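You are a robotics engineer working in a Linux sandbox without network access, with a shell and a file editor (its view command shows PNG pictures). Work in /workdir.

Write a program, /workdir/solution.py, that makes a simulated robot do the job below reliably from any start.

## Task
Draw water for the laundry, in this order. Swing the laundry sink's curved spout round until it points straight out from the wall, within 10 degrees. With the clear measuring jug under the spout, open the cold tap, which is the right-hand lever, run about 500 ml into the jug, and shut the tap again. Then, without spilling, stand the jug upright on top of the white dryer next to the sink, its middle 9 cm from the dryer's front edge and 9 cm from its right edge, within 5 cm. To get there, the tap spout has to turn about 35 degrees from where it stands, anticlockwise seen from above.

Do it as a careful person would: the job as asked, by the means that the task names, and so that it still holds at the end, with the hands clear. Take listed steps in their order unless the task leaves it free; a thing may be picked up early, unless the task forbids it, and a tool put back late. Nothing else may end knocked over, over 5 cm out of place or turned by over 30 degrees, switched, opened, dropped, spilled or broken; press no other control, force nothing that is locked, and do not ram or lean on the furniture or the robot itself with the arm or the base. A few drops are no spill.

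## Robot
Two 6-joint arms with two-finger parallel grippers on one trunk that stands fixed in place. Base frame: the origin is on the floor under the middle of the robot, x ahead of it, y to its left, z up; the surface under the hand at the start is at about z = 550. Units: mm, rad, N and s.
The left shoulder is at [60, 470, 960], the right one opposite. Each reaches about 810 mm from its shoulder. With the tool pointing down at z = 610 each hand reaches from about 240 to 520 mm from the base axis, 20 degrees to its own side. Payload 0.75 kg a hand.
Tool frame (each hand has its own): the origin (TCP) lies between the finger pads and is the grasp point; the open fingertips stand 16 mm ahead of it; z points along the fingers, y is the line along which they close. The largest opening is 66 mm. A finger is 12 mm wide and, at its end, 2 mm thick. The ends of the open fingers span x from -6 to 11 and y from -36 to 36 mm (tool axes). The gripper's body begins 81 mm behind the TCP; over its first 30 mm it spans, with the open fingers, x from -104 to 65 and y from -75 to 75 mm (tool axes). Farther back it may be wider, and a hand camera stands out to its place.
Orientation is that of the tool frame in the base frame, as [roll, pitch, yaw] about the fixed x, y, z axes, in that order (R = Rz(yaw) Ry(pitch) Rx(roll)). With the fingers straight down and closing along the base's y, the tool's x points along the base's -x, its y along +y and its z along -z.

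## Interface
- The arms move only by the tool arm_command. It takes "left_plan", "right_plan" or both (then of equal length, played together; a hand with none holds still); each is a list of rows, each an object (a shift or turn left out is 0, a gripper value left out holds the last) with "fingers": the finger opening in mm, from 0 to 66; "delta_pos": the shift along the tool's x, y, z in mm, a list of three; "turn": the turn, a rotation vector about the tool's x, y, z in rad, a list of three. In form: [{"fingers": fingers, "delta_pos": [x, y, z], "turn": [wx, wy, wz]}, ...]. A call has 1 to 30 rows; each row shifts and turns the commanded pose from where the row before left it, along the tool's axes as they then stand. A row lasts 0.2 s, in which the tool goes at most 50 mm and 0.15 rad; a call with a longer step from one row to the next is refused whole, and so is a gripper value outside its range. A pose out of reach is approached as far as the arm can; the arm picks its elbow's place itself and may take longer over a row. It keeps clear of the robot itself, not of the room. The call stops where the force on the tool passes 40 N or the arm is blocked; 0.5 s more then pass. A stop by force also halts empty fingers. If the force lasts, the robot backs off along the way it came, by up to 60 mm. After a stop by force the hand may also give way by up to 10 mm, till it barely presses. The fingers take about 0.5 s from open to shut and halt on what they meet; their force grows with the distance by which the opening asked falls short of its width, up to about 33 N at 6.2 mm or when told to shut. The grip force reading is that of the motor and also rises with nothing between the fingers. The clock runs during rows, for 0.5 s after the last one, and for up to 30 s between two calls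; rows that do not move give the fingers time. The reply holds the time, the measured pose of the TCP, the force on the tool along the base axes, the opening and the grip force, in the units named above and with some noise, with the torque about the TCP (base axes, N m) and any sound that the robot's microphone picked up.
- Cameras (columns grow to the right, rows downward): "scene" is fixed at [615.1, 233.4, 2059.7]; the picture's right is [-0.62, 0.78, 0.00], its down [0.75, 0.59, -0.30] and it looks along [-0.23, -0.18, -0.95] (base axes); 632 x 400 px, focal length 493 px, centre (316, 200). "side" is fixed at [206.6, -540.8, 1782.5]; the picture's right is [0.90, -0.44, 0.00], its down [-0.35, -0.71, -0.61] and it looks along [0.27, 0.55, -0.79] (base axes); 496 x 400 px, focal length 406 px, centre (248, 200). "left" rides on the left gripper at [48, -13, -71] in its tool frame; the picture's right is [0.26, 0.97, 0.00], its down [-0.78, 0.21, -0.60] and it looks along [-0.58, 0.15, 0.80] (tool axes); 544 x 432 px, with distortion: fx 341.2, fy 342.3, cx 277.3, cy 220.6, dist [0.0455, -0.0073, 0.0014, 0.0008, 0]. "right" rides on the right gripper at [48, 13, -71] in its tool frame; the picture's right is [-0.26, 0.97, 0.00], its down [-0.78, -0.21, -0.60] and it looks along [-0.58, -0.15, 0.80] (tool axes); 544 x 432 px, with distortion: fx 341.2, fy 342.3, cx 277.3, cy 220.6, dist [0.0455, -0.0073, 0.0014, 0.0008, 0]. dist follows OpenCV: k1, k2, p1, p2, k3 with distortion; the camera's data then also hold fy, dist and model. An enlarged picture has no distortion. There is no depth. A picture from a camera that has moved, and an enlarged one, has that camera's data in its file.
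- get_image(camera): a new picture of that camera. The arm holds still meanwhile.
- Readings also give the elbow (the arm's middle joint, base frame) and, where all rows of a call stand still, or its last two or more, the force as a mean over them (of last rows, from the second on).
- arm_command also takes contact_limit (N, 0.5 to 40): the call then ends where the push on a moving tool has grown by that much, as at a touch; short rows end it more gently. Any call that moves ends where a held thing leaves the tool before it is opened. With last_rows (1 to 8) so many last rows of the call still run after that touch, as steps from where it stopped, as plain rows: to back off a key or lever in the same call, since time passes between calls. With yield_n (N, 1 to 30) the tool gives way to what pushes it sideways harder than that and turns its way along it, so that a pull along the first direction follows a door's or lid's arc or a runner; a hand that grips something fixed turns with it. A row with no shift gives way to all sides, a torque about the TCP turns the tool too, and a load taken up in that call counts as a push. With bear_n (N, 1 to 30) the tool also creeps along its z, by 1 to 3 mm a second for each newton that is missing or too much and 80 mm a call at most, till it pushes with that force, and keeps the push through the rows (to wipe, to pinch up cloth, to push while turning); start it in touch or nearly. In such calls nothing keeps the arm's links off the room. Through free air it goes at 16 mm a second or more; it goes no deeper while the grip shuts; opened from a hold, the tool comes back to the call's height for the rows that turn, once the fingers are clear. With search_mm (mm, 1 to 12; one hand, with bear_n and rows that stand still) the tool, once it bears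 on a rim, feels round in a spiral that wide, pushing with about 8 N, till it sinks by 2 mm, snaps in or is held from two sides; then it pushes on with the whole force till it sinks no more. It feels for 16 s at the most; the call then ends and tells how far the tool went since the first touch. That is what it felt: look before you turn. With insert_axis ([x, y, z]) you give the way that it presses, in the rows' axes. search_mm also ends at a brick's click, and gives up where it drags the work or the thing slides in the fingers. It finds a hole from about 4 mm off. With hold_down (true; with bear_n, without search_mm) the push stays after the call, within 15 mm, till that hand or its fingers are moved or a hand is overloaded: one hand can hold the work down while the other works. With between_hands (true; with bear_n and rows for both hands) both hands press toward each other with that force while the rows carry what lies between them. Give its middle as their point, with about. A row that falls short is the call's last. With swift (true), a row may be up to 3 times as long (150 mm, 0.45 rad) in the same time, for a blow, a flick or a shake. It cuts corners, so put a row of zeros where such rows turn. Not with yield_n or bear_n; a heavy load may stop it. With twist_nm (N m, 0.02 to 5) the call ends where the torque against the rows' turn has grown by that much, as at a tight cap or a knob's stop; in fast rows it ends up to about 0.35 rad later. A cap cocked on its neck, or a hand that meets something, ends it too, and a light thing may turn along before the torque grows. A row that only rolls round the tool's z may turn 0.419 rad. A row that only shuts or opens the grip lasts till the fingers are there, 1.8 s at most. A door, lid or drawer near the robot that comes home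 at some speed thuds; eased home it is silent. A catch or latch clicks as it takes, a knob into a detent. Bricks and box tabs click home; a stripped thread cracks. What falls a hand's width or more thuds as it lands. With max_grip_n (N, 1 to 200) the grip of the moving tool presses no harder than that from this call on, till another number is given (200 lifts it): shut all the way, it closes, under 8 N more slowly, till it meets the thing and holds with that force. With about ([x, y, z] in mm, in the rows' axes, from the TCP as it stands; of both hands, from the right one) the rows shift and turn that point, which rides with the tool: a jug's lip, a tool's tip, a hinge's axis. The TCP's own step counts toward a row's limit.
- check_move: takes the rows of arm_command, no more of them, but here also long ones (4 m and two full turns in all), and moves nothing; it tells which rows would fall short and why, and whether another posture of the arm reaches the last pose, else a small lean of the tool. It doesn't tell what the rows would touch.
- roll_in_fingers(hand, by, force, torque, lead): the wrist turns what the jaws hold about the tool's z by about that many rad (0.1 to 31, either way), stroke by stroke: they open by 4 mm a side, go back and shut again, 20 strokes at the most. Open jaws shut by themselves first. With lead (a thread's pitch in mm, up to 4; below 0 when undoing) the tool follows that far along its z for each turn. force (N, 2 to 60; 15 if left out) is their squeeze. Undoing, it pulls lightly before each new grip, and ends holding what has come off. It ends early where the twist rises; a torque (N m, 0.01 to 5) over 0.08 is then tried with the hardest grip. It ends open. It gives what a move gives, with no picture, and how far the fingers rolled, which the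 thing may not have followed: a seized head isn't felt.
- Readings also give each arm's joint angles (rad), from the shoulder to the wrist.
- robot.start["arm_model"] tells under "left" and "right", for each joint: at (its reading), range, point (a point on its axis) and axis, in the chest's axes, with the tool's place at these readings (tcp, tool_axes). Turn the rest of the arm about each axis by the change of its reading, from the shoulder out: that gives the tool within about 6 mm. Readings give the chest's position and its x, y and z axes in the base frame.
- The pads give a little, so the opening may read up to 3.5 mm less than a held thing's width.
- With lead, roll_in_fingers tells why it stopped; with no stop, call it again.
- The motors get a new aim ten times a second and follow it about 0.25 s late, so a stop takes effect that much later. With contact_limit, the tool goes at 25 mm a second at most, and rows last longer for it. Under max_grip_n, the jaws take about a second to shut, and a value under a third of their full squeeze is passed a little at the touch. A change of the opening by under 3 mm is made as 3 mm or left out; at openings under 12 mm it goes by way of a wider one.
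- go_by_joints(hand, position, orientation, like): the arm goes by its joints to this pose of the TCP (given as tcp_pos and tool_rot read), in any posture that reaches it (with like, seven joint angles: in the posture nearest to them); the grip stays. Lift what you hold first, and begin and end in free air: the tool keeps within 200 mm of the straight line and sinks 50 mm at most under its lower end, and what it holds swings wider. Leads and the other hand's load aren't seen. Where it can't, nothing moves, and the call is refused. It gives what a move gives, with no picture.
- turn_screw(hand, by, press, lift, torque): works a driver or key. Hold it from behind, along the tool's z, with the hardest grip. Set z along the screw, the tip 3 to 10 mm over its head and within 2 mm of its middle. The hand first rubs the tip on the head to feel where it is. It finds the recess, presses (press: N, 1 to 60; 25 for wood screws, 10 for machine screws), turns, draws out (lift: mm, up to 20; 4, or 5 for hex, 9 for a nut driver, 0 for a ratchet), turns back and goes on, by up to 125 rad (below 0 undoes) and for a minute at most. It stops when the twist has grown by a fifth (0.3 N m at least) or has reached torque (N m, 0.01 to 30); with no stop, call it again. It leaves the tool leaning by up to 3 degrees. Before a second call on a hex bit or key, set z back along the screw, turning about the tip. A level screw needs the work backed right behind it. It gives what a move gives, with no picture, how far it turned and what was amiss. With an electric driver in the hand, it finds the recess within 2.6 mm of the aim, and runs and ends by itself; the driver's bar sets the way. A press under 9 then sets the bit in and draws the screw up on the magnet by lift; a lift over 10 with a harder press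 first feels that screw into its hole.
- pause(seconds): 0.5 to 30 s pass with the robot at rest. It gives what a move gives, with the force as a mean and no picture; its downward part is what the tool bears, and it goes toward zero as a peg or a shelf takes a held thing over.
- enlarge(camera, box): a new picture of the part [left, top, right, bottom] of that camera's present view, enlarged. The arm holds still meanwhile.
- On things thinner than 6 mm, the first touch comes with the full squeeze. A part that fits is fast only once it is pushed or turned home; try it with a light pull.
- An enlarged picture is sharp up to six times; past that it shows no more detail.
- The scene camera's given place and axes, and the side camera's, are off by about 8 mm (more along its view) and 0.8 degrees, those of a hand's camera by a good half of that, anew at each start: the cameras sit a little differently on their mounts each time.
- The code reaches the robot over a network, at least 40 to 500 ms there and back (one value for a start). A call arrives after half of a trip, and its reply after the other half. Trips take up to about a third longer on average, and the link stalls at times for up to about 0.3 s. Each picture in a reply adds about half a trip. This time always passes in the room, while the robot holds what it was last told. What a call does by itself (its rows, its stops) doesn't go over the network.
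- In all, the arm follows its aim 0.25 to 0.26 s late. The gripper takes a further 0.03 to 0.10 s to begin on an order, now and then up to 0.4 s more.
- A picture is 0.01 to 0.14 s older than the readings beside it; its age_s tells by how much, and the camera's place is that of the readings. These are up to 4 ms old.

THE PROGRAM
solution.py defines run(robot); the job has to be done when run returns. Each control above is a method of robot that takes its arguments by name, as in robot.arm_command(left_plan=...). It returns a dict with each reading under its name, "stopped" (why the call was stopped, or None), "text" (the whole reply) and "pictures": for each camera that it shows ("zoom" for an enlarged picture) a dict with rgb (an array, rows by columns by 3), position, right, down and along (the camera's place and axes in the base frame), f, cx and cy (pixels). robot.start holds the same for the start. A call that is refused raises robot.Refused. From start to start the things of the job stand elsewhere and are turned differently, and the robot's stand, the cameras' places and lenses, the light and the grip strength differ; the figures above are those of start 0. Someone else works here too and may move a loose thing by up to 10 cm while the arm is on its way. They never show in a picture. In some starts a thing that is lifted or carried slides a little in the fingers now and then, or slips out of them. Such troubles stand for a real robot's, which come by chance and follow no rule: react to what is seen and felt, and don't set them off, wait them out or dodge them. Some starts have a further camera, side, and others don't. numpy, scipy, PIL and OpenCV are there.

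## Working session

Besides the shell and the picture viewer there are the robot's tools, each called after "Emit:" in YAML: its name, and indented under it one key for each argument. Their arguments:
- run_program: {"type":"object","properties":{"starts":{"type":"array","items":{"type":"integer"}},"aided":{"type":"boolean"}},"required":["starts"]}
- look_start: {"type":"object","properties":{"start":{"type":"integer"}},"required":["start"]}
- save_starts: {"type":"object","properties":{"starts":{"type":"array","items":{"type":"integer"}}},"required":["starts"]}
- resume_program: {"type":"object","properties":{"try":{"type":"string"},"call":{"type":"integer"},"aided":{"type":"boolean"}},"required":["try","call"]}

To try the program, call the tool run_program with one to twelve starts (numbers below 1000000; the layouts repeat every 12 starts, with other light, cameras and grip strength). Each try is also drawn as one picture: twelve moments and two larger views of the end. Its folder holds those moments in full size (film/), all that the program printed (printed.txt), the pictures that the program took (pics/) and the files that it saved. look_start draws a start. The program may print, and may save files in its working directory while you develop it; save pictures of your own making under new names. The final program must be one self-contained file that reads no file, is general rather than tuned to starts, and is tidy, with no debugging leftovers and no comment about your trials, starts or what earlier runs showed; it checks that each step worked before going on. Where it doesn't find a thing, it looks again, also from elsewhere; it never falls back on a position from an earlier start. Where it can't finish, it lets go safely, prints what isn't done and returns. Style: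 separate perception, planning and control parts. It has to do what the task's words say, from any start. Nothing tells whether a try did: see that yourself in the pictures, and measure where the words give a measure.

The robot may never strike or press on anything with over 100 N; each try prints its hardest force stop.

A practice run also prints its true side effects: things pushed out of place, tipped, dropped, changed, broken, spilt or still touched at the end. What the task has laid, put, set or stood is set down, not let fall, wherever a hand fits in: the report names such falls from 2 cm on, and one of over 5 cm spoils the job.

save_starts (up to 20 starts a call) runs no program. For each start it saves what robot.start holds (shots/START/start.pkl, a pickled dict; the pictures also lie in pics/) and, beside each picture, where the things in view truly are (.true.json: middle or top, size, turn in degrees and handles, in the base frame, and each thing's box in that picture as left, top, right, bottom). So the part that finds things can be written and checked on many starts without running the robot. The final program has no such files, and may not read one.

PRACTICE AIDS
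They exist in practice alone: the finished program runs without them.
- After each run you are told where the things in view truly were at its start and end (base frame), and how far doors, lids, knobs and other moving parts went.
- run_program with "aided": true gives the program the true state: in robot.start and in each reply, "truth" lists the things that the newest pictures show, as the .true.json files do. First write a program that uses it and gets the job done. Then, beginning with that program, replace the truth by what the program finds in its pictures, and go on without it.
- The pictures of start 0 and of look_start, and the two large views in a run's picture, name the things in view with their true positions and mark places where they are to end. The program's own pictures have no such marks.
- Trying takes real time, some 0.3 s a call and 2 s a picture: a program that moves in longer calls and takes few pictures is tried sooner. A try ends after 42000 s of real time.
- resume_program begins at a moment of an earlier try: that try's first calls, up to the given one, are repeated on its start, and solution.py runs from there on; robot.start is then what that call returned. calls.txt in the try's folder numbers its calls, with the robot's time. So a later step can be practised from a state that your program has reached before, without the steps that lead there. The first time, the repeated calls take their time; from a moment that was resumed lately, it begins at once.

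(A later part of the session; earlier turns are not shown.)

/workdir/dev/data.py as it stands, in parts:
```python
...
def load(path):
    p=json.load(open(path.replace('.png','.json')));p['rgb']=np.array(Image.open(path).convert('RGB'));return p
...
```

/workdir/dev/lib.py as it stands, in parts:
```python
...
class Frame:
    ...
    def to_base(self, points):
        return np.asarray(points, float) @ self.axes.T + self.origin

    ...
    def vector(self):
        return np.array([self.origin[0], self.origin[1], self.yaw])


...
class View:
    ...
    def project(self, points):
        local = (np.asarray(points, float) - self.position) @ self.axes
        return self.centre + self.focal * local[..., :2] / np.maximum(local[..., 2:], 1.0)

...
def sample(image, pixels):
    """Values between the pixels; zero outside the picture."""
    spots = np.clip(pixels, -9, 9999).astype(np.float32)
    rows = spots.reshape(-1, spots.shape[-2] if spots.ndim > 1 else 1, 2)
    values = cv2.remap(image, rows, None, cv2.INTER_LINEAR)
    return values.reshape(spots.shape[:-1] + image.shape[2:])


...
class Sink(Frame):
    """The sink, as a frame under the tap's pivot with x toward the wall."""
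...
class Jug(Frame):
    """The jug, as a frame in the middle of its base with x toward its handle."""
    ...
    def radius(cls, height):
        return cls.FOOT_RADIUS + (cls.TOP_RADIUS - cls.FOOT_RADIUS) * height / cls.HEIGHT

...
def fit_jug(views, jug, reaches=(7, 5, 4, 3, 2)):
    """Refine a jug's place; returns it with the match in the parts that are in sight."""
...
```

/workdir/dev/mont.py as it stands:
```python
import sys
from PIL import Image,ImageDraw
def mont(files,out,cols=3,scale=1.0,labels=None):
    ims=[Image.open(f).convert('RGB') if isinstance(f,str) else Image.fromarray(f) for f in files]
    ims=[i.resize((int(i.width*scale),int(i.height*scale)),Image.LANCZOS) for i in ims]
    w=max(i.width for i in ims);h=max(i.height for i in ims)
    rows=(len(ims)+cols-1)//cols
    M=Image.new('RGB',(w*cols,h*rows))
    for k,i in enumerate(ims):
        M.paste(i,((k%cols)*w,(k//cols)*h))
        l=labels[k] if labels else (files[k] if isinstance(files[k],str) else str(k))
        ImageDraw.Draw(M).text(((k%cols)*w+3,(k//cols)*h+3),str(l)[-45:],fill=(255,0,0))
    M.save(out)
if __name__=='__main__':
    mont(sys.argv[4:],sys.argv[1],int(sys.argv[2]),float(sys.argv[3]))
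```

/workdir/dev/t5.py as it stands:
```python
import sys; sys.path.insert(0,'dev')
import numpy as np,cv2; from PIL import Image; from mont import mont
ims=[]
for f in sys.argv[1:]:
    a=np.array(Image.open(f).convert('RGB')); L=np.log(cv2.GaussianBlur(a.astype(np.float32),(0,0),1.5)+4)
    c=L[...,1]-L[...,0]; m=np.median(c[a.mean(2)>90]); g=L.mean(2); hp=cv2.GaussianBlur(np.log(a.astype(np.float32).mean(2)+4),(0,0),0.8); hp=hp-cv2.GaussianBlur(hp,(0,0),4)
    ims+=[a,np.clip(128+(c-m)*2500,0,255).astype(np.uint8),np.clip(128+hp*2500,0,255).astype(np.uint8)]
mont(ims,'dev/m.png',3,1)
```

View /workdir/dev/m.png

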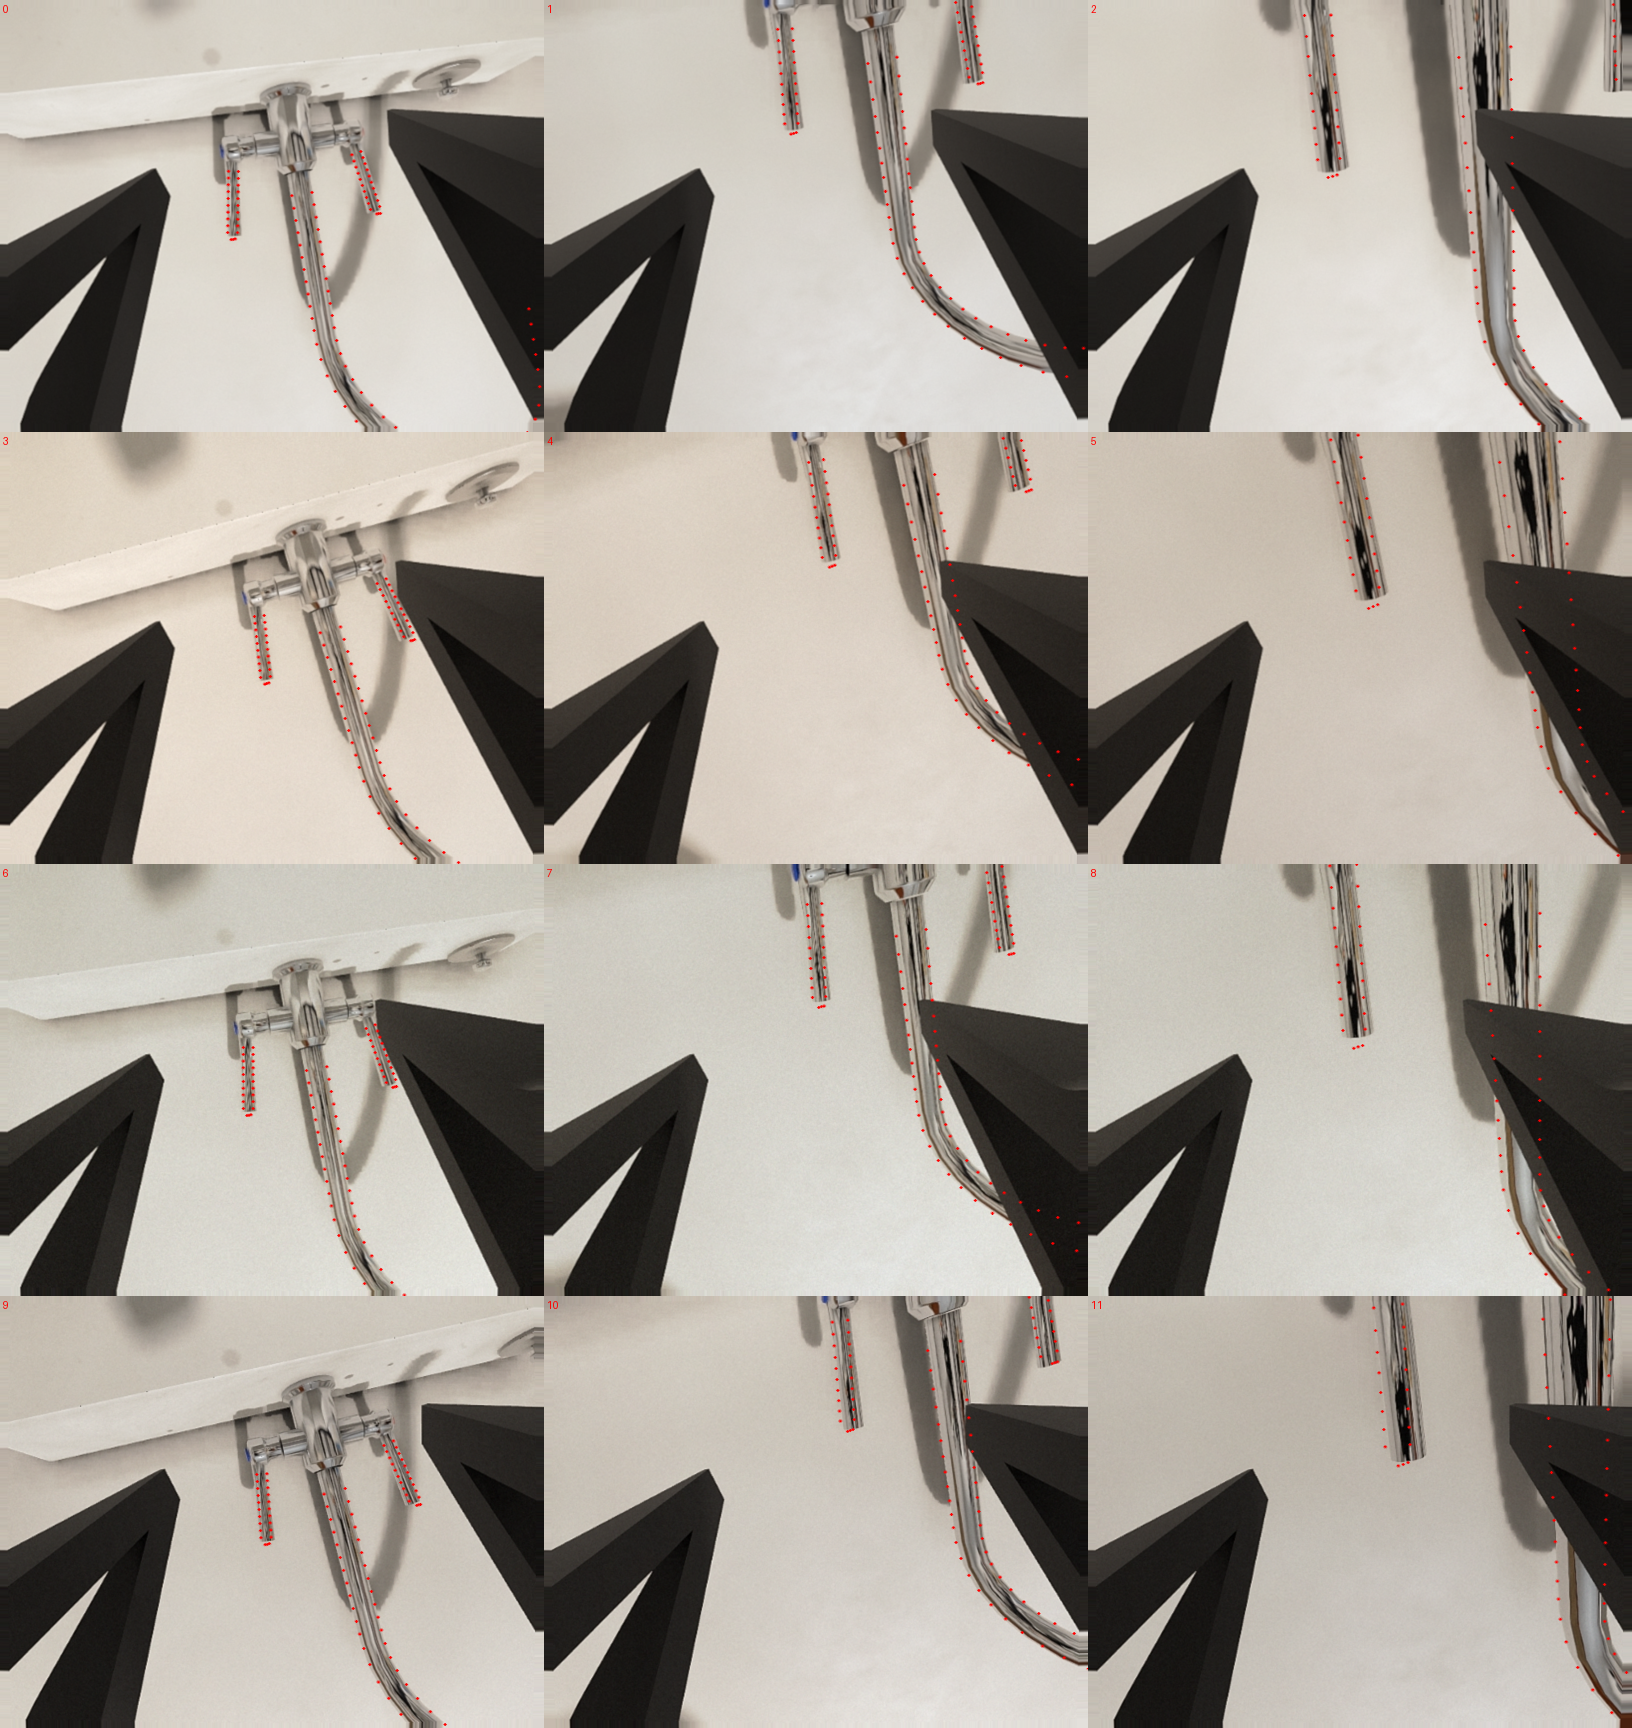

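```bash
cd /workdir/dev; cat > t13.py <<'E'
from data import *
V=pickle.load(open('/tmp/jv.pkl','rb'));ims=[]
for i in (1,5,6,13,16,20):
    v,J,n=V[i];j,q=fit_jug([v],Jug(*J.vector(),Sink.FLOOR))
    h,a=np.meshgrid(np.arange(145,0,-.25),radians(np.arange(-140,-40,.25)),indexing='ij');r=Jug.radius(h)
    P=j.to_base(np.dstack([r*np.cos(a),r*np.sin(a),h]));im=sample(v.rgb,v.project(P)).astype(float);im=np.clip((im-np.median(im,(0,1)))*4+180,0,255).astype(np.uint8)
    for H in range(20,145,20): im[(145-H)*4,:14]=(0,0,255)
    for A in range(-130,-40,10): im[:10,(A+140)*4]=(0,0,255)
    ims.append(im[:,:310 if 0 else None]);print(n,j.vector()-J.vector())
mont(ims,'m.png',6,.8)
E
python3 t13.py
```

```text
start12l2 [ 0.8  0.1 -0. ]
start15l2 [0.5 0.8 0. ]
start15a [ 1.5 -1.8 -0. ]
start21l2 [0.7 0.8 0. ]
start22start [ 1.7  1.7 -0. ]
start30start [ 2.  -0.4  0. ]
```

View /workdir/dev/m.png

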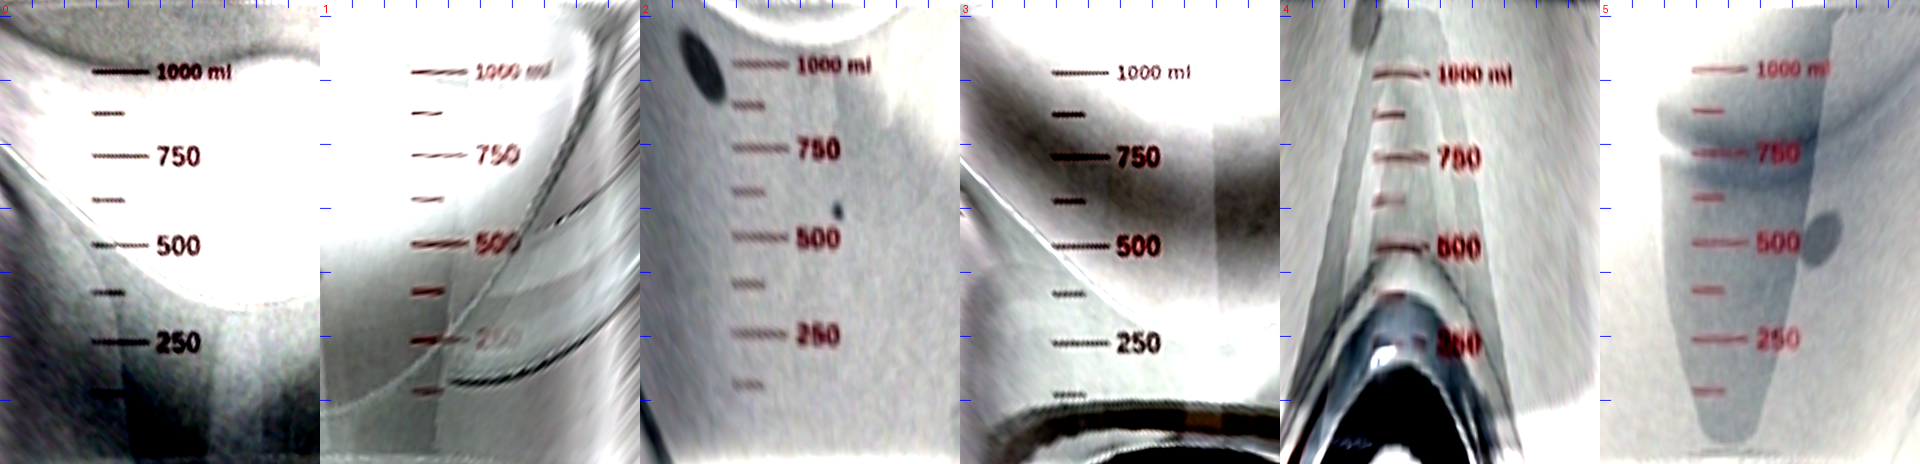

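```bash
cd /workdir; ls runs/004_start8/pics runs/005_start8/pics | grep zoom.png | tr '\n' ' '; F=($(ls runs/005_start8/pics/*zoom.png)); python3 dev/t5.py ${F[1]} ${F[${#F[@]}/2]} runs/007_start8/pics/041_zoom.png runs/007_start8/pics/066_zoom.png
```

```text
008_zoom.png 034_zoom.png 039_zoom.png 040_zoom.png 052_zoom.png 055_zoom.png 058_zoom.png 062_zoom.png 065_zoom.png 068_zoom.png 069_zoom.png 072_zoom.png 074_zoom.png 077_zoom.png 080_zoom.png 081_zoom.png 
```

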